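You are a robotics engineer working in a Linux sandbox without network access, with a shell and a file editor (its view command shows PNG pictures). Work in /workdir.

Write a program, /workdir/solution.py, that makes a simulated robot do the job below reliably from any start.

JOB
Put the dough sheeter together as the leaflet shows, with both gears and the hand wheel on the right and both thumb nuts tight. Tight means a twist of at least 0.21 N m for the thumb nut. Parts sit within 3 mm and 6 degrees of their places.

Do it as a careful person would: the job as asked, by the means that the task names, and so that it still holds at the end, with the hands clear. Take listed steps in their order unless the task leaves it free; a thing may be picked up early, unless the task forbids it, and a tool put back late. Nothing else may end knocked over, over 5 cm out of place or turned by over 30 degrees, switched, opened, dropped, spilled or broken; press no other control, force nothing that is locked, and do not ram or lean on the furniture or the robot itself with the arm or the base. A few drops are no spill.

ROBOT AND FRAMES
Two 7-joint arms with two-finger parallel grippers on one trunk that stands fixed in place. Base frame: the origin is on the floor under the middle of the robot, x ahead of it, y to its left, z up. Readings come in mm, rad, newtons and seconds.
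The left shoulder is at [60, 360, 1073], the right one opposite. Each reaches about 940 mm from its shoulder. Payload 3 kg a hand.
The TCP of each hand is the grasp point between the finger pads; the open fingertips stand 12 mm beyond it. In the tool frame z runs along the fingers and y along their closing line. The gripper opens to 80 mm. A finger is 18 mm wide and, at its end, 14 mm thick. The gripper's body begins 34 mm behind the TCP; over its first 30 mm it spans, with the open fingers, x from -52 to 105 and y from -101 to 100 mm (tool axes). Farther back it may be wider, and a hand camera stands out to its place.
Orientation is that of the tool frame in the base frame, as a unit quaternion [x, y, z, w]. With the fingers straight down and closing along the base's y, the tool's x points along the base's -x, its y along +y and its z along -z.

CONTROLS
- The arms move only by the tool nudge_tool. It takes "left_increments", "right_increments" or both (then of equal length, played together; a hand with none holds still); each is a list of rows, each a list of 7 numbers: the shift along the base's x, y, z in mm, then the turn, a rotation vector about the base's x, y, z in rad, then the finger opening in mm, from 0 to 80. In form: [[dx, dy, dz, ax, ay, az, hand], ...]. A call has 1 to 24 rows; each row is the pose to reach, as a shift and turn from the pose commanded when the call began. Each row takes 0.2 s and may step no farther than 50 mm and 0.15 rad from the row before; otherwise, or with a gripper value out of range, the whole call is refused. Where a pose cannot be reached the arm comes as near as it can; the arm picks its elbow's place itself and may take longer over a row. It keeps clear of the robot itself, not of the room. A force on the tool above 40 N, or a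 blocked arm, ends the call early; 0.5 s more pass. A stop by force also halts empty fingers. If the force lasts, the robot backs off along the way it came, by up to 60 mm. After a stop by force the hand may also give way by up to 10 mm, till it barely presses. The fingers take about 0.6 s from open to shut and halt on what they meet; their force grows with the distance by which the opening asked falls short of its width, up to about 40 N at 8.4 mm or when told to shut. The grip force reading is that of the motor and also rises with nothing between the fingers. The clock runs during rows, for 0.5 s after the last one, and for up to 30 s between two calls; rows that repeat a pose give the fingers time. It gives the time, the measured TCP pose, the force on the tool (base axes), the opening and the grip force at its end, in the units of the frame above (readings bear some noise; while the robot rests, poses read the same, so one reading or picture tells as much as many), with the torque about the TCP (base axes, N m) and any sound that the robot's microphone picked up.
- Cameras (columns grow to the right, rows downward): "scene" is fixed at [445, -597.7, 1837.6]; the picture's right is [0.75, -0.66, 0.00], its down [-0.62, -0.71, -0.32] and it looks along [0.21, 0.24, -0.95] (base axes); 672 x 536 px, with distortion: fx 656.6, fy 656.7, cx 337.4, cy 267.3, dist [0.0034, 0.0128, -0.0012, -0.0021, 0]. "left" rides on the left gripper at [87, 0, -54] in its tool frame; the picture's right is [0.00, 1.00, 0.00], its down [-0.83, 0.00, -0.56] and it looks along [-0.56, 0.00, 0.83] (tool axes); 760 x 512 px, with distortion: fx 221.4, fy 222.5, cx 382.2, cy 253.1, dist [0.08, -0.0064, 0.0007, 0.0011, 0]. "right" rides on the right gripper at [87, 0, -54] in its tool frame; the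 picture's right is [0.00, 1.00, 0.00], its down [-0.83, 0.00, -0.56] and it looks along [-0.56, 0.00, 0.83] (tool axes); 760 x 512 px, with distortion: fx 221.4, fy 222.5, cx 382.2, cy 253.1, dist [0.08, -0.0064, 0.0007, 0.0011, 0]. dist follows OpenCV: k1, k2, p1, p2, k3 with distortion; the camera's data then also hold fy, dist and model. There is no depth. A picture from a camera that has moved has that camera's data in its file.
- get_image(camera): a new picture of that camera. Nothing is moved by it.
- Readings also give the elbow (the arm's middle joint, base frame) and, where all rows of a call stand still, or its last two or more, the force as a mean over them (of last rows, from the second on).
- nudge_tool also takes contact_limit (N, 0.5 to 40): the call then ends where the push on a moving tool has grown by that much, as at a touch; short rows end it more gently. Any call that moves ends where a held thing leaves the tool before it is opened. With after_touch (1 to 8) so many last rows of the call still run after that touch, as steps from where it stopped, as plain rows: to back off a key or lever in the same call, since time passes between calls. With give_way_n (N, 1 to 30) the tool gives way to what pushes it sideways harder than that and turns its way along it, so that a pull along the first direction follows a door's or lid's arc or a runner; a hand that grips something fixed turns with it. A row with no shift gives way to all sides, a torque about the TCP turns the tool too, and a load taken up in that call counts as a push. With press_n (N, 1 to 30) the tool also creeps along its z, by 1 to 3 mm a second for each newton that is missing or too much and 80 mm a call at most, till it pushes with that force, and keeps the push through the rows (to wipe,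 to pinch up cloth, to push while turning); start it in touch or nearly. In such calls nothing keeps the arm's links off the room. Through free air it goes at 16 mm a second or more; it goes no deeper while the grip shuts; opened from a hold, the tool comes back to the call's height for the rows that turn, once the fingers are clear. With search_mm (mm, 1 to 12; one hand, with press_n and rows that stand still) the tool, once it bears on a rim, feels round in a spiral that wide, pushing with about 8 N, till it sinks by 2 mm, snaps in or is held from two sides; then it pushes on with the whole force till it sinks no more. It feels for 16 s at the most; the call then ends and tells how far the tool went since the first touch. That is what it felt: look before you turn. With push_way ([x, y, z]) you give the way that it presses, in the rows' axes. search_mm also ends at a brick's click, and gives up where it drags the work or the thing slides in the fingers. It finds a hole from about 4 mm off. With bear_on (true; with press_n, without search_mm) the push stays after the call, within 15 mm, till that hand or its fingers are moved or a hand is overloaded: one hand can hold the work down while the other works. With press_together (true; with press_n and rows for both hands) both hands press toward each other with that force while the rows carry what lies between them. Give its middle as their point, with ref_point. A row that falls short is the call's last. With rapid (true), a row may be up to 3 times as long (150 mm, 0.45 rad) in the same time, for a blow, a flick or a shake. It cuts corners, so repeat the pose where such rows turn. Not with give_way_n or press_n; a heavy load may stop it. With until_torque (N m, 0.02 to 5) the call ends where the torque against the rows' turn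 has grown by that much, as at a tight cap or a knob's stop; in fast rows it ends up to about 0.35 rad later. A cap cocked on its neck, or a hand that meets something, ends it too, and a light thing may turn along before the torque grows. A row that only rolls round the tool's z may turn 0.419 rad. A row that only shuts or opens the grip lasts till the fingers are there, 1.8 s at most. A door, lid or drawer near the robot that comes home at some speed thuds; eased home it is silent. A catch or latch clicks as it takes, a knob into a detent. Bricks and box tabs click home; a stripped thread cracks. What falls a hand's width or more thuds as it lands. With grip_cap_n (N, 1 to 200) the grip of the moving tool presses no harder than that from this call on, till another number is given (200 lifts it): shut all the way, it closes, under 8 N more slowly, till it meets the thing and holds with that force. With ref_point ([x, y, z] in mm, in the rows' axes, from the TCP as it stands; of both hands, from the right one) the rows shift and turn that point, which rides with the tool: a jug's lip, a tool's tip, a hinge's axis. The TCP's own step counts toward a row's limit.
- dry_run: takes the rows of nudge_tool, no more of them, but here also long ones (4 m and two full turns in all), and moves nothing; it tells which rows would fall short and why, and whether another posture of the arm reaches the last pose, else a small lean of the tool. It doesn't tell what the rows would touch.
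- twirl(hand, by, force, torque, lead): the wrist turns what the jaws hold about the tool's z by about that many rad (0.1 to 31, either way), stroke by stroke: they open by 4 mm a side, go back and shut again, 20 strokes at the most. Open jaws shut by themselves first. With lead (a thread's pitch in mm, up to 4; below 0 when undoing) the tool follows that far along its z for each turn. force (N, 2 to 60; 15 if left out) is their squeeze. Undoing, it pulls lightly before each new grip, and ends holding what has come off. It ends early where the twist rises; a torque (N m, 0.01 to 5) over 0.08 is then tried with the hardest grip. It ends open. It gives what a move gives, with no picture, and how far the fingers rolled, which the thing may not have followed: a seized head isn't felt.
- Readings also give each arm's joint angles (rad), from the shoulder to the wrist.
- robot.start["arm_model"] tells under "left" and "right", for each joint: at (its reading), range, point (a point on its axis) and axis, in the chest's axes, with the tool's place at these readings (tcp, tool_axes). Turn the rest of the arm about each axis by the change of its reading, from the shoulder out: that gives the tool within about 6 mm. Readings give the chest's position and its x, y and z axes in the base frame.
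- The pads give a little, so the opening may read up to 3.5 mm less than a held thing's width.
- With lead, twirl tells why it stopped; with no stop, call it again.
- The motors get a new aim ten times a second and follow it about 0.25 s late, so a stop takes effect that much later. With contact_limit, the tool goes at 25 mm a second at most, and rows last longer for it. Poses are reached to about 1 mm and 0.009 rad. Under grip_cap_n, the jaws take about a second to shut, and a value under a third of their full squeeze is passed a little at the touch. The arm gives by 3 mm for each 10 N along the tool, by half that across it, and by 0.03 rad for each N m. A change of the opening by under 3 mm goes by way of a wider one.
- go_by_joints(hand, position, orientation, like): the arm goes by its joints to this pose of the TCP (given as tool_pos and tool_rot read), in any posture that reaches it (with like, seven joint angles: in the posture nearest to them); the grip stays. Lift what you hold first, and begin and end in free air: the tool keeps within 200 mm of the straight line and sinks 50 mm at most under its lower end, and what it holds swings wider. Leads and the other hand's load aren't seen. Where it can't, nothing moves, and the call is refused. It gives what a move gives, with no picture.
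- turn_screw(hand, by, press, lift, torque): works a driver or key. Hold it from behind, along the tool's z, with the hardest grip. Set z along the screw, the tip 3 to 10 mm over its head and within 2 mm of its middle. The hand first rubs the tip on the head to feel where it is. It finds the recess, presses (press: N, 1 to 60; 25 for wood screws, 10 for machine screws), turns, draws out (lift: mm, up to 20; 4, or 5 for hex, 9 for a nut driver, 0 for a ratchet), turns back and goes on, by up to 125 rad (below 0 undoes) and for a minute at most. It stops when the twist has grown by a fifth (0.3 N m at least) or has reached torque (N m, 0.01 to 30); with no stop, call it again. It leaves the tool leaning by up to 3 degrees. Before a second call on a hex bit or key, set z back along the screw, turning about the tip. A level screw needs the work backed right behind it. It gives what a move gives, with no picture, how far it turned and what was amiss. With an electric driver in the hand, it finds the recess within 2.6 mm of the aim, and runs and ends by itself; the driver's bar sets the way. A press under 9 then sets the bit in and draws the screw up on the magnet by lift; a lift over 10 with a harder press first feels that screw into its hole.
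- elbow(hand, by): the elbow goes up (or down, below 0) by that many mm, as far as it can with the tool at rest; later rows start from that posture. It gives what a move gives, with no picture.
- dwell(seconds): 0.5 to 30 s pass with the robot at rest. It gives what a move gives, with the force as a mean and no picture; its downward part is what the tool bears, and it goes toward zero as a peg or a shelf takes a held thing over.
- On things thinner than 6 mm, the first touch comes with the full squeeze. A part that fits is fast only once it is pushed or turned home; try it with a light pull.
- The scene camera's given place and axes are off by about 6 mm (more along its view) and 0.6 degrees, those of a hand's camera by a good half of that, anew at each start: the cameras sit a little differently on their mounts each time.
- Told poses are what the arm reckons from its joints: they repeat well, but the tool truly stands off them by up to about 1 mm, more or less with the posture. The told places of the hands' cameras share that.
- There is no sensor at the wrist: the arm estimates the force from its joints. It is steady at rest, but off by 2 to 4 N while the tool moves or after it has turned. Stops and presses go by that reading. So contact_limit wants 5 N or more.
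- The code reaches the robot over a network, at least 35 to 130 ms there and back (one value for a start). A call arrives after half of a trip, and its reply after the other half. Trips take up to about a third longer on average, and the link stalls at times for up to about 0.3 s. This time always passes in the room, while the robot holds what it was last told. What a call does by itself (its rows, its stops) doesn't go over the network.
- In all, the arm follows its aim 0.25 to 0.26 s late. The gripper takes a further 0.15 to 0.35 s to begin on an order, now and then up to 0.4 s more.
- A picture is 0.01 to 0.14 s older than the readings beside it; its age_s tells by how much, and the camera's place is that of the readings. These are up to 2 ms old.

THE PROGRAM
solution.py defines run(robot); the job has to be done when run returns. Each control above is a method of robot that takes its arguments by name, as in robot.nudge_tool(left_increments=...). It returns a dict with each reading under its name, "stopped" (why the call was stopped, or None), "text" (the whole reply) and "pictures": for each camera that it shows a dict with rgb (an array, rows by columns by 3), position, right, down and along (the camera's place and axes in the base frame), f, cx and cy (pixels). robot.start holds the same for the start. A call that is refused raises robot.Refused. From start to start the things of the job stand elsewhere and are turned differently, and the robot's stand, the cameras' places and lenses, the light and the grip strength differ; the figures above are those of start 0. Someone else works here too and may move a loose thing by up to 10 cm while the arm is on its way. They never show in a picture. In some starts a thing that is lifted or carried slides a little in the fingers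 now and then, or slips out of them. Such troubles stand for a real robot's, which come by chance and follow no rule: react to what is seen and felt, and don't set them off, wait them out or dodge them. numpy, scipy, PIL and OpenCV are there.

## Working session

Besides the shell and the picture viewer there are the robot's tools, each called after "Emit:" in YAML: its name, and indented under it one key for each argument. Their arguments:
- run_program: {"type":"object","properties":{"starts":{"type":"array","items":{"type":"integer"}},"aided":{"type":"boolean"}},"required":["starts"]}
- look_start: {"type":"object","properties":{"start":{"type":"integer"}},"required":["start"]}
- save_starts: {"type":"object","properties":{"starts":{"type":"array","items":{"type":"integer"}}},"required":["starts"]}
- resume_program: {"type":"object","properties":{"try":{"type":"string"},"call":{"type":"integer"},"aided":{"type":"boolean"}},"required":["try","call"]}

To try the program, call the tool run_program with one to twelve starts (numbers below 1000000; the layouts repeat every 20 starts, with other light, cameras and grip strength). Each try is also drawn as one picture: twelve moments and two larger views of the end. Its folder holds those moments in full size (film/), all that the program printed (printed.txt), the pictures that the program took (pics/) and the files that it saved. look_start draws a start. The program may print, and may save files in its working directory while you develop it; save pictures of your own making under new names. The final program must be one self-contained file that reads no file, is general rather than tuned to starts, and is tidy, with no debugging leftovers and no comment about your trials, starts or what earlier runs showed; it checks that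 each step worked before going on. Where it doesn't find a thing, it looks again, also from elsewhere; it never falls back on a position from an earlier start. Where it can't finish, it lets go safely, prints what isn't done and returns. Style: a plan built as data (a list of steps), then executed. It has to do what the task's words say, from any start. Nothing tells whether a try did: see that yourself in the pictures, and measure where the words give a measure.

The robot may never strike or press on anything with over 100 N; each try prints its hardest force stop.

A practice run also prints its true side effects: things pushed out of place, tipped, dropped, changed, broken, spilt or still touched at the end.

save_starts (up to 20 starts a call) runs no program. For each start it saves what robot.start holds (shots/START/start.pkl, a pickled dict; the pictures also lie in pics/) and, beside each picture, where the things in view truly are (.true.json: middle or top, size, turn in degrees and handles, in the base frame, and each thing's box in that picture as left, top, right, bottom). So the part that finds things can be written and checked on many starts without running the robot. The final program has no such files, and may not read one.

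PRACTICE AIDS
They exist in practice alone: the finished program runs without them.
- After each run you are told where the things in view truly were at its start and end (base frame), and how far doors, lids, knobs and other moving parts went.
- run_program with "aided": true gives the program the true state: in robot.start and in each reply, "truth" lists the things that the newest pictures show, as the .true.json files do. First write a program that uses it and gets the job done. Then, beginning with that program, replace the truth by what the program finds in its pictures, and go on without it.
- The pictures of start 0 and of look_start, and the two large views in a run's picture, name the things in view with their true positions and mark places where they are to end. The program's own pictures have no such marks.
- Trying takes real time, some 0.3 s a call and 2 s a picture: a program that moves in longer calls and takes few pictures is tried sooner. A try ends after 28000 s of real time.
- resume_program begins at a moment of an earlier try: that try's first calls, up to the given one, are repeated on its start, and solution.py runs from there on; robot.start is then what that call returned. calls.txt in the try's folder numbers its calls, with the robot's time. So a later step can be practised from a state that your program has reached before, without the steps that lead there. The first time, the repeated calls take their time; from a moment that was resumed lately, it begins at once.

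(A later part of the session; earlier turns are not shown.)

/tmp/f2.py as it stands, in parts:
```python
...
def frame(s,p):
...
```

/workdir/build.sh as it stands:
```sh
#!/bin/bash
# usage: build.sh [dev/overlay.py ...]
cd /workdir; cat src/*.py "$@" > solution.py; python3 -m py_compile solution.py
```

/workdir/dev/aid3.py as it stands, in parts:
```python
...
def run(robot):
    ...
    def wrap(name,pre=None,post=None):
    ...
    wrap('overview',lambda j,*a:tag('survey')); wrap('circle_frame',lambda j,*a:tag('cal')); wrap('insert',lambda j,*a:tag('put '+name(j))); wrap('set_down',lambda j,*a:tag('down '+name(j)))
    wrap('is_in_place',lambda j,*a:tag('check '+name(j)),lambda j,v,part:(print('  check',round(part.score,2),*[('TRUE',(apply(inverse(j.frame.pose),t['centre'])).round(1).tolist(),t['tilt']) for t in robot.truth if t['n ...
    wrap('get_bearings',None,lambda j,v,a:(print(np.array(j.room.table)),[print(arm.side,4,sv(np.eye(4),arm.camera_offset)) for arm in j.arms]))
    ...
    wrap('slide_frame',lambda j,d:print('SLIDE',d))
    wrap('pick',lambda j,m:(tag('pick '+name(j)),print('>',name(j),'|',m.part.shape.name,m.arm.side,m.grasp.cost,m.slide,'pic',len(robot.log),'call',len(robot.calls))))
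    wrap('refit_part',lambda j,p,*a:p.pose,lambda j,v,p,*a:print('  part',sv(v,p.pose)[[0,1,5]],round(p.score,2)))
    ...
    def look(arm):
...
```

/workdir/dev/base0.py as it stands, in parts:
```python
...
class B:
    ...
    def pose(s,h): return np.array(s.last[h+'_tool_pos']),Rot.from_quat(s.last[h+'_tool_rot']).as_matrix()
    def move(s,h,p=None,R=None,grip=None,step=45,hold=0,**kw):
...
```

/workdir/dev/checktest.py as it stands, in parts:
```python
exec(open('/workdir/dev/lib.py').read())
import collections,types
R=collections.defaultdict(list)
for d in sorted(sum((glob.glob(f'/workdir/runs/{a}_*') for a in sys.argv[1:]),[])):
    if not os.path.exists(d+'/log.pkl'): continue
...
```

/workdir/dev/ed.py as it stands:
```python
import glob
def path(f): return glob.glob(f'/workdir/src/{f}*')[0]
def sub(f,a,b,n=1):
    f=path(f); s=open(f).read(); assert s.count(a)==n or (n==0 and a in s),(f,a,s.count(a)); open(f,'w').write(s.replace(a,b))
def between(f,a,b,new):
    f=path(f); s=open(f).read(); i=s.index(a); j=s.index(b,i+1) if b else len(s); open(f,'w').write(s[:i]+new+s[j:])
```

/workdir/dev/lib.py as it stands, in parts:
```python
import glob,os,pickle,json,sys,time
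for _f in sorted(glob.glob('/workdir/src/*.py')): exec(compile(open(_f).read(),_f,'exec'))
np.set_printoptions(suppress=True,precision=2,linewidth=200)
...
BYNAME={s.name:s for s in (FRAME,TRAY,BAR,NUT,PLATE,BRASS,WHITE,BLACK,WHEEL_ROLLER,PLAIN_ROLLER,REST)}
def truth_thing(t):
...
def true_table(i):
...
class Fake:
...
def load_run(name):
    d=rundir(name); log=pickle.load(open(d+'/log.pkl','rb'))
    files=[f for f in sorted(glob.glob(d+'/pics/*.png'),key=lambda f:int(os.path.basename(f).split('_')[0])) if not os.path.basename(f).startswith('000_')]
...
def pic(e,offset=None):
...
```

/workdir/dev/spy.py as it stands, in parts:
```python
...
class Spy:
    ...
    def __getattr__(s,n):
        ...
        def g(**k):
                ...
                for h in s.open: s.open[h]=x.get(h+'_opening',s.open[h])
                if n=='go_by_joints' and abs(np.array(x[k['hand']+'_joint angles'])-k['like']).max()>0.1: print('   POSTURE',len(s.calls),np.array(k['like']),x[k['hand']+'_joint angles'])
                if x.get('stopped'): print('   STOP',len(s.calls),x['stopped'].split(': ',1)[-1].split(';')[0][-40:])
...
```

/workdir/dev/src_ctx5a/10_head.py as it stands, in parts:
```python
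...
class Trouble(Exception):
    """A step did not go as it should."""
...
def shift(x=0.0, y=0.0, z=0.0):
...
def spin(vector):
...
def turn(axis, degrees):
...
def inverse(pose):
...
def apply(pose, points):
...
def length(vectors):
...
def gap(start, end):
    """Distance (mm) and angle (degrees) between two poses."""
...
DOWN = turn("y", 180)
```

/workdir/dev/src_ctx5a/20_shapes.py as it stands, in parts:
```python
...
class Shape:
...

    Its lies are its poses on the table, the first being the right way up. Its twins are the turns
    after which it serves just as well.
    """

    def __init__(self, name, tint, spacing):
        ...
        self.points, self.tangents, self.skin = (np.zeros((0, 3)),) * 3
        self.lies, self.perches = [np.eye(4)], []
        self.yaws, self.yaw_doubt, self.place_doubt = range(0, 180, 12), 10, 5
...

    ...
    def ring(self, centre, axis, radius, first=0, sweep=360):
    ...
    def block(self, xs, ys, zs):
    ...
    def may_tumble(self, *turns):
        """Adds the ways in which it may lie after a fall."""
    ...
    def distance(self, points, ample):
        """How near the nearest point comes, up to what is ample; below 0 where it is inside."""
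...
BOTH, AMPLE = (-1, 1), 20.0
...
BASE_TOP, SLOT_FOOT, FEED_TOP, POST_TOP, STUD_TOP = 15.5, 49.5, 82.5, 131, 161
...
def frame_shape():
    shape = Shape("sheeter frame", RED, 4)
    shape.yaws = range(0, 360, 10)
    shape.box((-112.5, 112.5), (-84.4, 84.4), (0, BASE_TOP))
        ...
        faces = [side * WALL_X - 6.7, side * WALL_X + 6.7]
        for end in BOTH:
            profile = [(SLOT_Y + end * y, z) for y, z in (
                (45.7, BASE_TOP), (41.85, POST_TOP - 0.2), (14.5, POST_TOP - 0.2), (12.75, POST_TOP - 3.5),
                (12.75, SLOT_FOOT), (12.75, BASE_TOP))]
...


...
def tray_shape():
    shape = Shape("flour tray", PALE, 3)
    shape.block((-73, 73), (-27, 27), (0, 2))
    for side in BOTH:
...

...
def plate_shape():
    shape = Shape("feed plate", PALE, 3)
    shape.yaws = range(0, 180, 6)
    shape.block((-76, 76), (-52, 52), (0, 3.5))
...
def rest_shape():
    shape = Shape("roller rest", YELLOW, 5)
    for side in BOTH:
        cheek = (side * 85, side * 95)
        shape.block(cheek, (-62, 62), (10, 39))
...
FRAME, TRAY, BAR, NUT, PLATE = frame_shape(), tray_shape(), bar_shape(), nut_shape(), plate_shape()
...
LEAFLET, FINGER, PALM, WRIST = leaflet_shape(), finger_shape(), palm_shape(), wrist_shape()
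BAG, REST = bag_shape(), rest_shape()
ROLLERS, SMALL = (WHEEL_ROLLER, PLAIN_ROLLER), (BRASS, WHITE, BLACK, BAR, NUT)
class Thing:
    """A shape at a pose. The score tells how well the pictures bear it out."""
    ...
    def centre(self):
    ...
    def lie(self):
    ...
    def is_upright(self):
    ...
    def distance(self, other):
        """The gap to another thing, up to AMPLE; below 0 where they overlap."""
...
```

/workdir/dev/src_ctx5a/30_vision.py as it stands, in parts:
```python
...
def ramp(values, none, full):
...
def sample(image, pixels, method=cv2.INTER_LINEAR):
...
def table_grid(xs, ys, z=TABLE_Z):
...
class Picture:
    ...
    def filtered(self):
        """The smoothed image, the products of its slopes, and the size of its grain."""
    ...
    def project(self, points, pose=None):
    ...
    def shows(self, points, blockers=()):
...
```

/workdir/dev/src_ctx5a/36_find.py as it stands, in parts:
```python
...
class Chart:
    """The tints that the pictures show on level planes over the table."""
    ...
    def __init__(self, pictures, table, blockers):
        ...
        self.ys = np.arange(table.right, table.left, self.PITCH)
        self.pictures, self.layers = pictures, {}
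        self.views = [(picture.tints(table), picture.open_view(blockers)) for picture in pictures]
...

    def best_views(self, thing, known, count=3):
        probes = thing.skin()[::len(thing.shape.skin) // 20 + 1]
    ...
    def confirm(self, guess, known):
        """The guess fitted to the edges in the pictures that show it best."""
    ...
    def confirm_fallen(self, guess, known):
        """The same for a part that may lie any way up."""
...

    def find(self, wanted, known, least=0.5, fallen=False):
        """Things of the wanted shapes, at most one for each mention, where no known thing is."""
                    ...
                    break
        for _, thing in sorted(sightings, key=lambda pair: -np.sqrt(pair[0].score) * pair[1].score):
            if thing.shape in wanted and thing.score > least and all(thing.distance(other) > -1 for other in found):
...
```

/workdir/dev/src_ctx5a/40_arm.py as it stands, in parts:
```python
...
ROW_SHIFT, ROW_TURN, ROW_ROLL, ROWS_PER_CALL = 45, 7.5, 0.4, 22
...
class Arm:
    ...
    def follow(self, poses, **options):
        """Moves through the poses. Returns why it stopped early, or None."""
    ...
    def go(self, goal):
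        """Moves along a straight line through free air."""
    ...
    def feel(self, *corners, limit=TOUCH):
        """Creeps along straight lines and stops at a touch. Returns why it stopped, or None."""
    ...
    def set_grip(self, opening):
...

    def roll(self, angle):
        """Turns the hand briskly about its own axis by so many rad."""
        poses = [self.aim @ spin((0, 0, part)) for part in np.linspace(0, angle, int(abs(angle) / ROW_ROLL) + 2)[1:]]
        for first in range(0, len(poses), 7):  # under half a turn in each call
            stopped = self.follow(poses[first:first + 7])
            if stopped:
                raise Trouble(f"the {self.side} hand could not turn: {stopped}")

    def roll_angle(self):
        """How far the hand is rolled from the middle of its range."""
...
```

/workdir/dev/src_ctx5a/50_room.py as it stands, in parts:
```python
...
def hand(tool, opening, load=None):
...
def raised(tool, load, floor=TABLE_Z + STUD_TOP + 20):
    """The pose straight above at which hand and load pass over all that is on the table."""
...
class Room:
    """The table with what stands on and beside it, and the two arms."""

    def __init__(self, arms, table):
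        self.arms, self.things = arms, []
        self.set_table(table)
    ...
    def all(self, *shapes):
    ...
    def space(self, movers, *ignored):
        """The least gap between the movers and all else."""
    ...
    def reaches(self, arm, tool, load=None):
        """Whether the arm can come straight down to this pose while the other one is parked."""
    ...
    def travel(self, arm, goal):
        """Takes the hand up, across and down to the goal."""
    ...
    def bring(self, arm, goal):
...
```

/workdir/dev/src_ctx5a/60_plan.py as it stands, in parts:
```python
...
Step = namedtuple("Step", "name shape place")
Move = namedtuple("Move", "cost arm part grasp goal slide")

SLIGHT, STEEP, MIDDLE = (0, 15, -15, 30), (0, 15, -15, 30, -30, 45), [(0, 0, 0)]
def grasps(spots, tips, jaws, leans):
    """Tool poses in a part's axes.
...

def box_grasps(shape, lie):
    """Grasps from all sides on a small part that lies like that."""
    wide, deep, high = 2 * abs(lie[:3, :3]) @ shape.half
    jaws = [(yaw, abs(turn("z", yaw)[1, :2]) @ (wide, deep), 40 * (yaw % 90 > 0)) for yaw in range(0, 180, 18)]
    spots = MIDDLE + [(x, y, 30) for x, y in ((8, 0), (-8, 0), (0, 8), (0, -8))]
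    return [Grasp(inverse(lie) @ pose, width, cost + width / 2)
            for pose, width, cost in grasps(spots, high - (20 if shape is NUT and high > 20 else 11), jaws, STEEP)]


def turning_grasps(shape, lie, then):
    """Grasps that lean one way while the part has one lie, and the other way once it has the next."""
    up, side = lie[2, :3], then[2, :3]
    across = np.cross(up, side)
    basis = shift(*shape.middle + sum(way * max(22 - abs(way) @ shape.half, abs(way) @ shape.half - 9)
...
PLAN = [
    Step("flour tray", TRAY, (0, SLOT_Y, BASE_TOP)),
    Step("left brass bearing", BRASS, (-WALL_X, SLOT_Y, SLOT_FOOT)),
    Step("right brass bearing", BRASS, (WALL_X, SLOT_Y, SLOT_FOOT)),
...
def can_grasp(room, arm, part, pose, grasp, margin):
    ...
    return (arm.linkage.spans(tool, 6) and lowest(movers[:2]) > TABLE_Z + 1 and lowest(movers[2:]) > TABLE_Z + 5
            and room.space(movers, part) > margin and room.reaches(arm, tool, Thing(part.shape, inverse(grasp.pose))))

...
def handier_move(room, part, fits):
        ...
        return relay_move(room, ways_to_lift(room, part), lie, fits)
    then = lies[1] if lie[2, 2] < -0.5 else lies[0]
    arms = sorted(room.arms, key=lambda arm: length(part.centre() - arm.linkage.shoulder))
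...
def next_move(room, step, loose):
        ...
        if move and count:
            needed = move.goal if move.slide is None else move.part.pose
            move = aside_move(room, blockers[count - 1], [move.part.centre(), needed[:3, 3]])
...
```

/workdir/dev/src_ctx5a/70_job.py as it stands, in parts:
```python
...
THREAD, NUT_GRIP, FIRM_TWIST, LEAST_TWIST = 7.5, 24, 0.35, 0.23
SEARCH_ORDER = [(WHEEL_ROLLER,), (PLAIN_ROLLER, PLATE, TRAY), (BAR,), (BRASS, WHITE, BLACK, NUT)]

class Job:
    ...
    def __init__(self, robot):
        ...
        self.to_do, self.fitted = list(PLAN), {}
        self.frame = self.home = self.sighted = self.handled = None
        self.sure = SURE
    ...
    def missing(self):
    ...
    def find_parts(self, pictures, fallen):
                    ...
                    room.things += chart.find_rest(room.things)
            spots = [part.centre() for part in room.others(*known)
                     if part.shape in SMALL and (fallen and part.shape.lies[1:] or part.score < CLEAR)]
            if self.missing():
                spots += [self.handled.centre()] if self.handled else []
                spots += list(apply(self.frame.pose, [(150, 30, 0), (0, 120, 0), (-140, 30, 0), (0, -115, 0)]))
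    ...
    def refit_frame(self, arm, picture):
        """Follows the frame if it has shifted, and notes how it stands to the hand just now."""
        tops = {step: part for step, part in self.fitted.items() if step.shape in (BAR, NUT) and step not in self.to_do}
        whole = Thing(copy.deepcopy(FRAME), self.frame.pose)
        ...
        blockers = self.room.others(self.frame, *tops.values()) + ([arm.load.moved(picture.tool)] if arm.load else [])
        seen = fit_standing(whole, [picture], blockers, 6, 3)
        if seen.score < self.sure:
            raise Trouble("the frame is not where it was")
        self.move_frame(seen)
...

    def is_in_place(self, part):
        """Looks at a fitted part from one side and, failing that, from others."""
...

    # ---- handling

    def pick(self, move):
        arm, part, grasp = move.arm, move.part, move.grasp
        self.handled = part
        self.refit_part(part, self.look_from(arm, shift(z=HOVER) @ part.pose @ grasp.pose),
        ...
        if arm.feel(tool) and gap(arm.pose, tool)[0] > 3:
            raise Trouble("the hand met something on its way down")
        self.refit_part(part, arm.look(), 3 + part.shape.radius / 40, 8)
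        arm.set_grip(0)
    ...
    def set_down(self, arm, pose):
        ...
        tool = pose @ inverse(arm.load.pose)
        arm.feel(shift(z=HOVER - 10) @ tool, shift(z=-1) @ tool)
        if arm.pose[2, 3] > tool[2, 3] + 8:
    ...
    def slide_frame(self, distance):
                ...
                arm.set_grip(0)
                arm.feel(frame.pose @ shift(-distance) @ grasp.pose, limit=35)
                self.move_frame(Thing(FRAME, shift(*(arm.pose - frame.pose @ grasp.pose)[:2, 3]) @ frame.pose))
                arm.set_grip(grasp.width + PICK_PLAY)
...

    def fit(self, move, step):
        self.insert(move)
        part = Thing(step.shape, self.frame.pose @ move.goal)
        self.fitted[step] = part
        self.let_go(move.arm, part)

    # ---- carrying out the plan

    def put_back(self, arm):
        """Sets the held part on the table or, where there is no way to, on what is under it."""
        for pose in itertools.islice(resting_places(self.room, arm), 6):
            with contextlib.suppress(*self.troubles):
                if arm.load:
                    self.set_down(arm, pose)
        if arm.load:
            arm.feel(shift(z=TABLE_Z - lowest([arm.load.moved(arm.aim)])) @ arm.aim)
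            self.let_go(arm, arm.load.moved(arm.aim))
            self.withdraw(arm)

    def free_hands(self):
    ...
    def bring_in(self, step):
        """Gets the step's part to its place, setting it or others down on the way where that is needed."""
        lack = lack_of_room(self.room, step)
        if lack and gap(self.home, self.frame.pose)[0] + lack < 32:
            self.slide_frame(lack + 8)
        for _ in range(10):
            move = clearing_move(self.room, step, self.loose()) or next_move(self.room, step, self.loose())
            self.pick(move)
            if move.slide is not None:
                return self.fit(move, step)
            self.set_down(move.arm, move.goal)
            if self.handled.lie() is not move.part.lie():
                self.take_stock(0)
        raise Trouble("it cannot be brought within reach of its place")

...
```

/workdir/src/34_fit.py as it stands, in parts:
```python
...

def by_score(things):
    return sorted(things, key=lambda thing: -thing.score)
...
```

```bash
cd /workdir && cat > dev/frametest.py <<'E'
# replays refit_frame on the logged 'put' pictures, with the fitted parts as blockers
exec(open('/workdir/dev/lib.py').read())
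import collections,types
R=collections.defaultdict(list)
for d in sorted(sum((glob.glob(f'/workdir/runs/{a}_*') for a in sys.argv[2:]),[])):
    if not os.path.exists(d+'/log.pkl'): continue
    L=load_run(os.path.basename(d)); s=int(d.split('start')[1]); job=Job(Fake(s%20)); job.sure=0; prev=None; tag=None
    for i,e in enumerate(L):
        if 'frame' not in e: continue
        if not e['tag'].startswith('put') or sys.argv[1] not in e['tag']: prev=e['frame']; continue
        k=[x.name for x in PLAN].index(e['tag'][4:]); job.to_do=PLAN[k:]; job.frame=Thing(FRAME,e['frame'] if prev is None or gap(prev,e['frame'])[0]>8 else prev)
        job.fitted={x:Thing(x.shape,job.frame.pose@shift(*x.place)) for x in PLAN[:k+('load' not in e)]}; job.room.things=[job.frame,*job.fitted.values()]
        arm=types.SimpleNamespace(load=Thing(BYNAME[e['load'][0]],e['load'][2]) if 'load' in e else None)
        job.refit_frame(arm,pic(e)); prev=job.frame.pose; T=[truth_thing(t) for t in e['truth'] if t['name']==FRAME.name]; P=shift(*PLAN[k].place)
        R[PLAN[k].shape.name].append((s,i,job.frame.score,*(gap(T[0].pose@P,job.sighted@P) if T else (0,0))))
for n,r in R.items():
    r=np.array(r); print(n,len(r),'score',np.percentile(r[:,2],[0,10,50]),'err',np.percentile(r[:,3:],[50,80,100],axis=0).T.ravel(),[x.round(2).tolist() for x in r if x[2]<.6 or x[3]>2.5 or x[4]>.9][:7])
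E
python3 dev/frametest.py feed 018 019 020; python3 - <<'E'
exec(open('/workdir/dev/ed.py').read())
sub('70',"""        seen = fit_standing(whole, [picture], blockers, 6, 3)
""","""        stayed = refine(whole, [picture], blockers, shift(*whole.centre()), spans(0.7, 0.7, about_z=0.15))
        shifted = fit_standing(whole, [picture], blockers, 6, 3)
        seen = shifted if shifted.score > stayed.score + 0.08 else stayed
""")
E
python3 dev/frametest.py feed 018 019 020; sed -i 's/if step.shape in (BAR, NUT) and step not in self.to_do/if step.shape in (PLAIN_ROLLER, BAR, NUT) and step not in self.to_do/' src/70_job.py;  python3 dev/frametest.py feed 018 019 020
```

```text
feed plate 37 score [0.61 0.64 0.74] err [1.34 2.07 4.57 0.33 0.57 1.2 ] [[47.0, 121.0, 0.61, 3.03, 0.93], [48.0, 112.0, 0.76, 2.36, 1.2], [52.0, 118.0, 0.62, 4.57, 0.36], [52.0, 119.0, 0.61, 2.78, 0.4], [53.0, 75.0, 0.73, 3.78, 0.62]]
feed plate 37 score [0.57 0.62 0.72] err [1.25 1.69 3.03 0.3  0.47 1.2 ] [[47.0, 121.0, 0.61, 3.03, 0.93], [47.0, 134.0, 0.59, 1.24, 0.4], [48.0, 112.0, 0.76, 2.36, 1.2], [52.0, 118.0, 0.57, 1.28, 0.34]]
feed plate 37 score [0.56 0.66 0.73] err [1.22 1.67 2.37 0.28 0.43 0.64] [[49.0, 140.0, 0.56, 1.61, 0.55]]
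```

```bash
cd /workdir && export OMP_NUM_THREADS=1; mkdir -p /tmp/old && sed 's|/workdir/src/|/workdir/dev/src_ctx5a/|' dev/lib.py > /tmp/old/lib.py && sed 's|/workdir/dev/lib.py|/tmp/old/lib.py|' dev/frametest.py > /tmp/old/ft.py; python3 /tmp/old/ft.py ' ' 019 020 > /tmp/1 & python3 dev/frametest.py ' ' 019 020 > /tmp/2; wait; cut -c1-200 /tmp/1; echo; cut -c1-200 /tmp/2
```

```text
flour tray 20 score [0.81 0.82 0.86] err [0.91 1.12 1.82 0.21 0.38 0.52] []
brass bearing 20 score [0.85 0.88 0.91] err [1.   1.37 2.22 0.2  0.41 0.49] []
wheel roller 21 score [0.72 0.74 0.82] err [1.27 1.59 2.21 0.32 0.49 0.8 ] []
white bearing 23 score [0.83 0.87 0.89] err [1.11 1.56 2.5  0.35 0.54 0.66] [[53.0, 36.0, 0.88, 2.5, 0.4]]
plain roller 12 score [0.78 0.79 0.81] err [1.17 1.5  2.38 0.29 0.54 0.67] []
black bearing 22 score [0.83 0.87 0.9 ] err [1.14 1.44 2.46 0.37 0.5  0.69] []
cap bar 21 score [0.85 0.87 0.89] err [1.31 1.54 2.76 0.29 0.43 0.67] [[55.0, 84.0, 0.92, 2.76, 0.31]]
thumb nut 41 score [0.77 0.82 0.85] err [0.85 1.48 2.6  0.34 0.46 0.69] [[51.0, 72.0, 0.85, 2.6, 0.59]]
feed plate 22 score [0.61 0.67 0.74] err [1.27 1.88 4.57 0.29 0.45 0.62] [[52.0, 118.0, 0.62, 4.57, 0.36], [52.0, 119.0, 0.61, 2.78, 0.4], [53.0, 75.0, 0.73, 3.78, 0.62]]

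flour tray 20 score [0.81 0.82 0.86] err [0.93 1.11 1.82 0.21 0.38 0.44] []
brass bearing 20 score [0.85 0.88 0.91] err [0.99 1.37 2.22 0.2  0.41 0.49] []
wheel roller 21 score [0.72 0.75 0.82] err [1.27 1.59 2.19 0.32 0.49 0.79] []
white bearing 23 score [0.82 0.85 0.89] err [0.99 1.4  2.5  0.26 0.48 0.6 ] [[53.0, 36.0, 0.88, 2.5, 0.4]]
plain roller 12 score [0.77 0.77 0.8 ] err [1.15 1.49 2.37 0.3  0.55 0.66] []
black bearing 22 score [0.82 0.85 0.88] err [1.11 1.33 2.45 0.36 0.48 0.58] []
cap bar 21 score [0.87 0.87 0.89] err [1.01 1.54 2.52 0.34 0.45 0.56] [[55.0, 84.0, 0.93, 2.52, 0.25]]
thumb nut 41 score [0.8  0.82 0.86] err [0.85 1.38 2.18 0.31 0.47 0.6 ] []
feed plate 22 score [0.63 0.67 0.75] err [1.02 1.77 2.37 0.25 0.36 0.61] []
```

```bash
cd /workdir && python3 - <<'E'
exec(open('/workdir/dev/ed.py').read())
between('60',"def box_grasps","def turning_grasps",'''def box_grasps(shape, lie):
    """Grasps from all sides on a small part that lies like that."""
    wide, deep, high = 2 * abs(lie[:3, :3]) @ shape.half
    tips, choice = high - (20 if shape is NUT and high > 20 else 11), []
    for yaw in range(0, 180, 18):
        along, across = turn("z", yaw)[:2, :2].T
        width = abs(across) @ (wide, deep)
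        spots = [(*aside * along, 4 * abs(aside)) for aside in (0, 7, -7)]
        choice += grasps(spots, tips, [(yaw, width, width / 2 + 60 * (yaw % 90 > 0))], STEEP)
    return [grasp._replace(pose=inverse(lie) @ grasp.pose) for grasp in choice]


''')
sub('60',"""            and room.space(movers, part) > margin and room.reaches(arm, tool, Thing(part.shape, inverse(grasp.pose))))""",
"""            and sum(max(gap(tool, snag)) < 6 for snag in room.snags) < 2 and room.space(movers, part) > margin
            and room.reaches(arm, tool, Thing(part.shape, inverse(grasp.pose))))""")
sub('50','''    """The table with what stands on and beside it, and the two arms."""''','''    """The table with what stands on and beside it, and the two arms.

    Snags are the tool poses on the way to which a hand met something unforeseen.
    """''')
sub('50',"self.arms, self.things = arms, []","self.arms, self.things, self.snags = arms, [], []")
sub('70',"""            raise Trouble("the hand met something on its way down")""","""            self.room.snags.append(tool)
            raise Trouble("the hand met something on its way down")""")
sub('70',"arm.feel(shift(z=HOVER - 10) @ tool, shift(z=-1) @ tool)","arm.feel(*[shift(z=z) @ tool for z in (HOVER - 10, 4, 3, 2, 1, 0, -1)])")
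between('40',"    def roll(self","    def roll_angle",'''    def roll(self, angle):
        """Turns the hand briskly about its own axis by so many rad, or till it is stopped."""
        poses = [self.aim @ spin((0, 0, part)) for part in np.linspace(0, angle, int(abs(angle) / ROW_ROLL) + 2)[1:]]
        for first in range(0, len(poses), 7):  # under half a turn in each call
            if self.follow(poses[first:first + 7]):
                break

''')
sub('70',"""                arm.feel(frame.pose @ shift(-distance) @ grasp.pose, limit=35)
""","""                for x in np.linspace(0, distance, 4)[1:]:
                    arm.follow([frame.pose @ shift(-part) @ grasp.pose for part in np.linspace(x - distance / 3, x, 7)])
                arm.go(arm.pose)
""")
sub('70',"""        lack = lack_of_room(self.room, step)
        if lack and gap(self.home, self.frame.pose)[0] + lack < 32:
            self.slide_frame(lack + 8)
""","""        for _ in range(2):
            lack = lack_of_room(self.room, step)
            if lack and gap(self.home, self.frame.pose)[0] + lack < 36:
                self.slide_frame(lack + 6)
""")
sub('70',"        if seen.score < self.sure:\n            raise Trouble(\"the frame","        if seen.score < self.sure - (0.08 if len(tops) > 2 else 0):\n            raise Trouble(\"the frame")
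between('70',"    def is_in_place","    # ---- handling",'''    def inspect(self, part):
        """Looks at a fitted part from one side and, failing that, from others. Returns what that shows."""
        arm, verdict = self.nearest_arms(part)[0], UNSEEN
        above = raised(arm.aim, None)
        if length((above[:3, 3] - part.centre())[:2]) > 100:
            above = raised(shift(*part.centre()) @ DOWN, None)
        outward = self.frame.pose[:3, 0] * np.sign(apply(inverse(self.frame.pose), above[:3, 3])[0])
        for aside in (70, -60, 0) if part.shape in SMALL else (0, -50, 50):
            tool = shift(*aside * outward) @ above
            if self.room.reaches(arm, tool) and self.room.space(hand(tool, 80)) > 10:
                pictures, others = [self.look_from(arm, tool)], self.room.others(part)
                part.score = fit_standing(part, pictures, others, 2, 2).score
                if fit_raised(part, pictures, others).score > max(CLEAR, part.score + 0.1):
                    verdict = STUCK
                elif part.score > (CLEAR + 0.15 if verdict is STUCK else SURE - 0.1):
                    return SEATED
        return verdict

    def check(self, step):
        """Makes sure that the step's part is in its place."""
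        verdict = self.inspect(self.fitted[step])
        if verdict is STUCK:
            self.take_back(step)
            raise Trouble("it has stuck short of its place")
        if verdict is UNSEEN:
            part = self.fitted.pop(step)
            self.room.things.remove(part)
            self.take_stock(0)
            if step.shape not in self.missing() and min(thing.score for thing in self.room.all(step.shape)) > SURE:
                raise Trouble("it has fallen out of its place")
            self.fitted[step] = part
            self.room.things.append(part)
            print(f"The {step.name} was felt to go in, but the pictures do not show it clearly.")

''')
sub('70',"SEARCH_ORDER =",'SEATED, STUCK, UNSEEN = "seated", "stuck", "unseen"\nSEARCH_ORDER =')
between('70',"    def fit(self, move","    # ---- carrying out",'''    def fit(self, move, step):
        self.insert(move)
        self.fitted[step] = Thing(step.shape, self.frame.pose @ move.goal)
        self.release = move.arm, move.arm.pose, move.arm.opening, move.arm.load
        self.let_go(move.arm, self.fitted[step])

    def take_back(self, step):
        """Takes hold of the part fitted last just where it was let go, unless it has slid on from there."""
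        arm, tool, width, load = self.release
        if step.shape is not NUT:
            self.room.bring(arm, shift(z=HOVER) @ tool)
            arm.set_grip(width + RELEASE_PLAY + 3)
            arm.feel(tool)
            arm.set_grip(0)
            if abs(arm.opening - width) < 2:
                self.room.things.remove(self.fitted.pop(step))
                arm.load = load

''')
sub('70',"self.frame = self.home = self.sighted = self.handled = None","self.frame = self.home = self.sighted = self.handled = self.release = None")
s=open('dev/aid3.py').read().replace("wrap('is_in_place'","wrap('inspect'").replace("print('  check',round(part.score,2),","print('  check',round(part.score,2),G.get('r'),"); open('dev/aid3.py','w').write(s)
E
rm -rf runs/019_start{44,46,50,51,52,53,54,55}; python3 dev/slips.py 019 020 | cut -c1-200
```

```text
019_start40 180 white bearing [491.0, 55.0, 760.0] -> (array([ 179., -205.,   68.]), 0) hand [ 172. -267.  198.] go_by e is now the measured one
019_start43 113 brass bearing [805.0, 227.0, 749.0] -> (array([-2., -2.,  0.]), 0) hand [  0.  -0. 170.] nudge e is now the measured one
019_start43 384 black bearing [506.0, 189.0, 751.0] -> (array([15., -3.,  0.]), 0) hand [  1.  -1. 188.] nudge e is now the measured one
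019_start43 547 cap bar [501.0, 385.0, 745.0] -> (array([-7., -3.,  0.]), 180) hand [ -0.  -0. 190.] nudge 
020_start44 66 flour tray [579.0, -44.0, 811.0] -> (array([  2.,   0., -45.]), 0) hand [  1.   8. -27.] nudge e is now the measured one
020_start46 57 flour tray [799.0, 359.0, 750.0] -> (array([ -5., -62.,   0.]), 0) hand [ -38. -194.  189.] go_by e is now the measured one
020_start46 137 brass bearing [581.0, 265.0, 749.0] -> (array([-137., -236.,    0.]), 0) hand [  42. -202.  191.] go_by 
020_start46 220 brass bearing [444.0, 29.0, 749.0] -> (array([ 7., -2.,  0.]), 0) hand [  0.   0. 181.] nudge e is now the measured one
020_start46 455 cap bar [443.0, 268.0, 745.0] -> (array([-19.,  -7.,   0.]), 0) hand [ -0.   2. 190.] nudge 
020_start50 82 flour tray [687.0, 417.0, 750.0] -> (array([-1., -1.,  0.]), 0) hand [  6.  -3. 193.] nudge e is now the measured one
020_start52 99 brass bearing [596.0, 237.0, 749.0] -> (array([-2.,  7.,  0.]), 0) hand [ -0.   1. 182.] nudge e is now the measured one
020_start52 390 cap bar [512.0, 364.0, 745.0] -> (array([  59., -190.,    0.]), 0) hand [  39. -356.  204.] go_by e is now the measured one
```

```bash
cd /workdir && grep -h -A1 -E '^STOCK|circle' runs/019*/printed.txt runs/020_start{46,50,52}/printed.txt | grep -v '^--' | awk 'length<150' | grep -v '^\[' | cut -c1-110 | head -60
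```

```text
  circle [616. -88.] 51
STOCK 57 missing 0 whi 615,-89 0.80 err 2 tilt 0/0;
> right white bearing | white bearing right 7.5 12 pic 57 call 236
  circle [454. 437.] 16
  circle [805. 224.] 40
STOCK 46 missing 0 bra 803,225 0.77 err 0 tilt 0/0;
> right brass bearing | brass bearing left 0.0 34 pic 46 call 168
  circle [745. 101.] 84
STOCK 90 missing 0 bla 744,101 0.76 err 1 tilt 0/0;
> left black bearing | black bearing right 32.85 None pic 90 call 371
  circle [521. 186.] 100
   POSTURE 439 [ 0.35 -0.    0.    2.47 -0.    0.67 -3.31] [0.227, -0.003, 0.127, 2.471, 0.003, 0.672, -3.311]
STOCK 106 missing 0 bla 521,186 0.79 err 1 tilt 0/0;
> left black bearing | black bearing left 47.85 None pic 106 call 441
STOCK 134 missing 0 cap 495,382 0.94 err 1 tilt 0/180;
> right cap bar | cap bar left 0.0 0 pic 134 call 579
STOCK 26 missing 0 flo 796,295 0.89
> flour tray | flour tray left 0.0 None pic 26 call 87
  circle [625. 255.] 44
STOCK 50 missing 0 bra 624,255 0.73 err 1 tilt 0/0;
> left brass bearing | brass bearing left 0.0 34 pic 50 call 191
  circle [453.  28.] 64
STOCK 69 missing 0 bra 452,28 0.77 err 1 tilt 0/0;
> right brass bearing | brass bearing right 7.5 50 pic 69 call 272
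STOCK 114 missing 0 cap 426,262 0.94 err 2 tilt 0/0;
> right cap bar | cap bar left 0.0 0 pic 114 call 484
  circle [557. 269.] 16
   POSTURE 70 [ 0.17  0.03  0.    2.43  0.    0.68 -3.5 ] [0.014, 0.031, 0.155, 2.429, -0.007, 0.679, -3.491]
  circle [557. 269.] 32
   POSTURE 134 [ 0.17  0.03  0.    2.43  0.    0.68 -3.5 ] [0.014, 0.031, 0.154, 2.429, -0.007, 0.677, -3.487]
  circle [386.   5.] 38
   POSTURE 138 [ 0.17  0.03  0.    2.43 -0.    0.68 -3.5 ] [-0.024, 0.03, 0.192, 2.429, -0.009, 0.684, -3.492]
STOCK 43 missing 0 flo 688,419 0.86 bra 556,268 0.79 err 1 tilt 0/0; bra 386,4 0.77 err 0 tilt 0/0;
> flour tray | flour tray left 7.5 0 pic 43 call 157
  circle [580. 232.] 77
STOCK 83 missing 0 whi 580,232 0.75 err 1 tilt 0/0;
> right white bearing | white bearing left 0.0 0 pic 83 call 335
  circle [595. 245.] 35
STOCK 41 missing 0 bra 594,245 0.81 err 1 tilt 0/0;
> right brass bearing | brass bearing left 0.0 34 pic 41 call 153
  circle [505. 112.] 73
STOCK 78 missing 0 bla 504,111 0.79 err 1 tilt 0/0;
> left black bearing | black bearing left 0.0 12 pic 78 call 318
STOCK 100 missing 0 cap 571,174 0.96 err 1 tilt 0/0;
> right cap bar | cap bar right 0.0 0 pic 100 call 419
```

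```bash
cd /workdir && python3 - <<'E'
exec(open('/workdir/dev/ed.py').read())
sub('20',"""    after which it serves just as well.
""","""    after which it serves just as well. Its floor is the height at which a fallen part may lie on it.
""")
sub('20',"self.lies, self.perches = [np.eye(4)], []","self.lies, self.perches, self.floor = [np.eye(4)], [], None")
sub('20',"shape.yaws = range(0, 360, 10)","shape.yaws, shape.floor = range(0, 360, 10), BASE_TOP")
sub('20',"""    shape.block((-73, 73), (-27, 27), (0, 2))""","""    shape.floor = 2
    shape.block((-73, 73), (-27, 27), (0, 2))""")
sub('20',"shape.yaws = range(0, 180, 6)","shape.yaws, shape.floor = range(0, 180, 6), 3.5")
sub('20','''YELLOW, 5)
''','''YELLOW, 5)
    shape.floor = 10
''')
sub('20',"""    for end in BOTH:
        shape.ring((0, end * 28, 9.9), 2, 4.65)
""","""    for end, z in itertools.product(BOTH, (0, 9.9)):
        shape.ring((0, end * 28, z), 2, 4.65)
    shape.may_tumble(("y", 90))
""")
sub('34',"def by_score(",'''def stray_edges(picture, known):
    """Per pixel, from 0 to 1: how clearly it shows an edge that none of the known things has."""
    _, slopes, grain = picture.filtered()
    stray = ramp(np.sqrt(slopes[..., 0] + slopes[..., 2]), grain + 1, grain + 5)
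    for thing in known:
        points, normals, _ = edges_in_view(thing, picture, known)
        for pixel, along in zip(picture.project(points), normals[:, ::-1] * (5, -5)):
            cv2.polylines(stray, [np.int32([pixel - along, pixel + along])], False, 0, 5)
    return stray


def by_score(''')
sub('36',"self.pictures, self.layers = pictures, {}","self.pictures, self.blockers, self.layers = pictures, blockers, {}")
sub('36',"    def best_views(",'''    def guesses_on_things(self, shape, known):
        """Places on the floors of the known things where the pictures show more than there should be."""
        strays, guesses = [cv2.convertScaleAbs(stray_edges(picture, known), alpha=255) for picture in self.pictures], []
        for thing in (thing for thing in known if thing.shape.floor):
            xs, ys = (np.arange(5 - half, half - 4, self.PITCH) for half in thing.shape.half[:2])
            floor = apply(thing.pose, table_grid(xs, ys, thing.shape.floor))
            grid, sums, weights = floor + (0, 0, 10), 0, 0
            for picture, stray in zip(self.pictures, strays):
                weight = picture.shows(grid, known) * 300 / length(grid - picture.eye)
                sums, weights = sums + weight * sample(stray, picture.project(grid)) / 255, weights + weight
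            oddness = cv2.GaussianBlur(sums / (weights + 2), (0, 0), 2.5)
            tops = (oddness >= cv2.dilate(oddness, np.ones((9, 9)))) & (oddness > 0.1)
            guesses += [Thing(shape, shift(*floor[i, j]), oddness[i, j]) for i, j in np.argwhere(tops)]
        return by_score(guesses)

    def best_views(''')
sub('36',"self.pictures, self.blockers, self.layers = pictures, blockers, {}","self.pictures, self.layers = pictures, {}")
between('36',"    def find(self","        for _, thing in sorted(sightings",'''    def sightings(self, shape, known, fallen):
        """Pairs of a guess and what it turns out to be, the likeliest first."""
        free = [guess for guess in self.guesses(shape, 40)
                if all(guess.distance(thing) > (-8 if fallen else -3) for thing in known)]
        if fallen and shape in SMALL:
            yield from ((guess, self.confirm_fallen(guess, known)) for guess in free[:6])
            for guess in self.guesses_on_things(shape, known)[:4]:
                yield guess, self.confirm_fallen(guess, known)
        else:
            for guess in free[:12 if shape in SMALL else 16 if shape is LEAFLET else 5]:
                yield guess, self.confirm(guess, known)

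    def find(self, wanted, known, least=0.5, fallen=False):
        """Things of the wanted shapes, at most one for each mention, where no known thing is."""
        wanted, found, sightings = list(wanted), [], []
        for shape in dict.fromkeys(wanted):
            for guess, thing in self.sightings(shape, known, fallen):
                sightings.append((guess, thing))
                if len(wanted) == 1 and thing.score > (0.72 if fallen else 0.9):
                    break
''')
sub('70',"""            spots = [part.centre() for part in room.others(*known)
                     if part.shape in SMALL and (fallen and part.shape.lies[1:] or part.score < CLEAR)]
            if self.missing():
""","""            found = [part for part in room.others(*known) if part.shape in SMALL]
            spots = [part.centre() for part in found if part.score < (0.9 if fallen else CLEAR)]
            if self.missing() or fallen and any(part.score < CLEAR for part in found):
""")
sub('60',"""    then = lies[1] if""","""    if part.shape is BAR:
        return next(iter(ways_to_lift(room, part)), None)
    then = lies[1] if""")
sub('60',"needed = move.goal if move.slide is None else move.part.pose","needed = move.part.pose if move.goal is None or move.slide is not None else move.goal")
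sub('60',"""Move = namedtuple(""","""# A move with a slide fits the part, one without sets it down at the goal, one without a goal tips it flat.
Move = namedtuple(""")
between('70',"    def pick(self","        self.handled = part",'''    def straddle(self, move):
        """Brings the open fingers round the part."""
        arm, part, grasp = move.arm, move.part, move.grasp
''')
sub('70',"""        self.refit_part(part, arm.look(), 3 +""",'''
    def tip_flat(self, move):
        """Strokes a bar that stands on its edge over onto its face."""
        self.straddle(move)
        ends = [move.arm.aim @ shift(y=side * 22) for side in BOTH]
        move.arm.feel(max(ends, key=lambda tool: self.room.space(hand(tool, move.arm.opening), move.part)))
        self.withdraw(move.arm)

    def pick(self, move):
        arm, part, grasp = move.arm, move.part, move.grasp
        self.straddle(move)
        self.refit_part(part, arm.look(), 3 +''')
sub('70',"""            self.pick(move)
            if move.slide is not None:
                return self.fit(move, step)
            self.set_down(move.arm, move.goal)
            if self.handled.lie() is not move.part.lie():
                self.take_stock(0)
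""","""            if move.goal is None:
                self.tip_flat(move)
            else:
                self.pick(move)
                if move.slide is not None:
                    return self.fit(move, step)
                self.set_down(move.arm, move.goal)
            if move.goal is None or self.handled.lie() is not move.part.lie():
                self.take_stock(0)
""")
s=open('dev/aid3.py').read().replace("wrap('pick'","wrap('straddle'"); open('dev/aid3.py','w').write(s)
s=open('dev/spy.py').read().replace("if n=='go_by_joints' and abs(np.array(x[k['hand']+'_joint angles'])-k['like']).max()>0.1","if n=='go_by_joints' and abs(np.array(x[k['hand']+'_joint angles'])-k['like']).max()>0.4"); open('dev/spy.py','w').write(s)
open('dev/exp_drop.py','w').write('''
# practice only: lets parts fall on purpose, to exercise the recovery
def extra(robot):
    rng=np.random.default_rng(int(robot.start['pictures']['scene']['f']*1000)); pk=Job.pick; N=[0]
    def pick(job,move):
        pk(job,move); arm=move.arm
        if move.part.shape in SMALL and move.part.is_upright() and rng.random()<DROP and N[0]<4 and job.to_do[0] not in N:
            N[0]+=1; N.append(job.to_do[0]); up=raised(arm.aim,arm.load); goal=up
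            for k in range(20):
                g=shift(*rng.uniform(0,1)*((job.frame.pose-up)[:2,3]+rng.uniform(-50,50,2)),15)@up@turn('y',rng.uniform(-45,45))@turn('x',rng.uniform(-20,20))
                if job.room.reaches(arm,g,arm.load) and job.room.space(hand(g,80,arm.load))>10 and g[0,3]>job.room.table.front+70: goal=g; break
            job.room.travel(arm,goal); arm.load=None; arm.set_grip(60); raise Trouble(f'DROPPED at frame {apply(inverse(job.frame.pose),goal[:3,3]).round()}')
    Job.pick=pick; Job.tighten=lambda job,step:None; ck=Job.check; Job.check=lambda job,step:step.shape is NUT or ck(job,step)
DROP=.4; ATTEMPTS=5
''')
E
./build.sh dev/spy.py dev/aid3.py dev/exp_drop.py; cat > dev/stocktest.py <<'E'
# stocktest.py RUN:first:last ... : replays the search for a fallen part on logged pictures first..last-1 (truth gives the known things)
exec(open('/workdir/dev/lib.py').read())
NAMES=dict(BYNAME,**{'leaflet':LEAFLET,'semolina bag':BAG})
def case(spec):
    r,a,b=spec.split(':')[:3]; L=load_run(r)[int(a):int(b)]; room=[e['room'] for e in L if 'room' in e][-1]
    known=[Thing(NAMES[n],p) for n,p in room]; return L,known,true_table(int(r.split('start')[1]))
if __name__=='__main__':
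  for spec in sys.argv[1:]:
    L,known,table=case(spec); miss=list(Counter(s.shape for s in PLAN)-Counter(t.shape for t in known)); sh=miss[0] if miss else known.pop().shape
    T=[t for t in {tuple(t['centre']):t for e in L for t in e['truth'] if t['name']==sh.name}.values() if all(length(k.centre()-t['centre'])>6 for k in known if k.shape is sh)]
    print(spec,sh.name,[(t['centre'],t['tilt'],apply(inverse(known[0].pose),t['centre']).round().tolist()) for t in T]); t0=time.time(); P=[pic(e) for e in L]
    ch=Chart(P,table,[k for k in known if k.shape is not REST]); ims=[]
    for g,t in ch.sightings(sh,known,True): print('  ',g.pose[:3,3].round(),f'{g.score:.2f} -> {t.score:.2f} err {min([length(t.centre()-x["centre"]) for x in T]+[999]):.0f} tilt {np.degrees(np.arccos(np.clip(t.pose[2,2],-1,1))):.0f} {time.time()-t0:.0f}s')
E
python3 dev/stocktest.py 020_start46:36:50 019_start40:43:57
```

```text
020_start46:36:50 brass bearing [([623.0, 255.0, 749.0], 0, [-281.0, 17.0, 9.0])]
   [624. 256. 740.] 0.63 -> 0.73 err 1 tilt 0 5s
   [ 687. -401.  740.] 0.26 -> 0.61 err 648 tilt 90 7s
   [ 768. -380.  740.] 0.25 -> 0.39 err 655 tilt 90 10s
   [ 795. -446.  740.] 0.21 -> 0.36 err 714 tilt 90 12s
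   [ 702. -206.  740.] 0.21 -> 0.51 err 476 tilt 0 15s
   [561. 319. 740.] 0.19 -> 0.15 err 99 tilt 90 23s
   [647.  41. 758.] 0.41 -> 0.60 err 223 tilt 144 27s
   [636. -97. 758.] 0.38 -> 0.59 err 354 tilt 150 31s
   [639. -61. 758.] 0.36 -> 0.61 err 325 tilt 180 34s
   [588. -93. 758.] 0.34 -> 0.44 err 346 tilt 90 38s
019_start40:43:57 white bearing [([615.0, -90.0, 760.0], 0, [-152.0, -17.0, 20.0])]
   [612. -88. 740.] 0.55 -> 0.80 err 2 tilt 0 6s
   [963. -97. 740.] 0.40 -> 0.62 err 345 tilt 90 7s
   [ 447. -760.  740.] 0.36 -> 0.13 err 679 tilt 0 8s
   [447. 290. 740.] 0.30 -> 0.18 err 420 tilt 90 9s
   [1026. -508.  740.] 0.30 -> 0.66 err 579 tilt 0 10s
   [1095.  -55.  740.] 0.28 -> 0.57 err 472 tilt 90 10s
   [ 638. -283.  756.] 0.33 -> 0.45 err 197 tilt 90 15s
   [ 648. -170.  758.] 0.33 -> 0.58 err 105 tilt 100 20s
   [ 635. -181.  756.] 0.32 -> 0.52 err 106 tilt 98 24s
   [ 639. -247.  756.] 0.30 -> 0.39 err 158 tilt 97 27s
```

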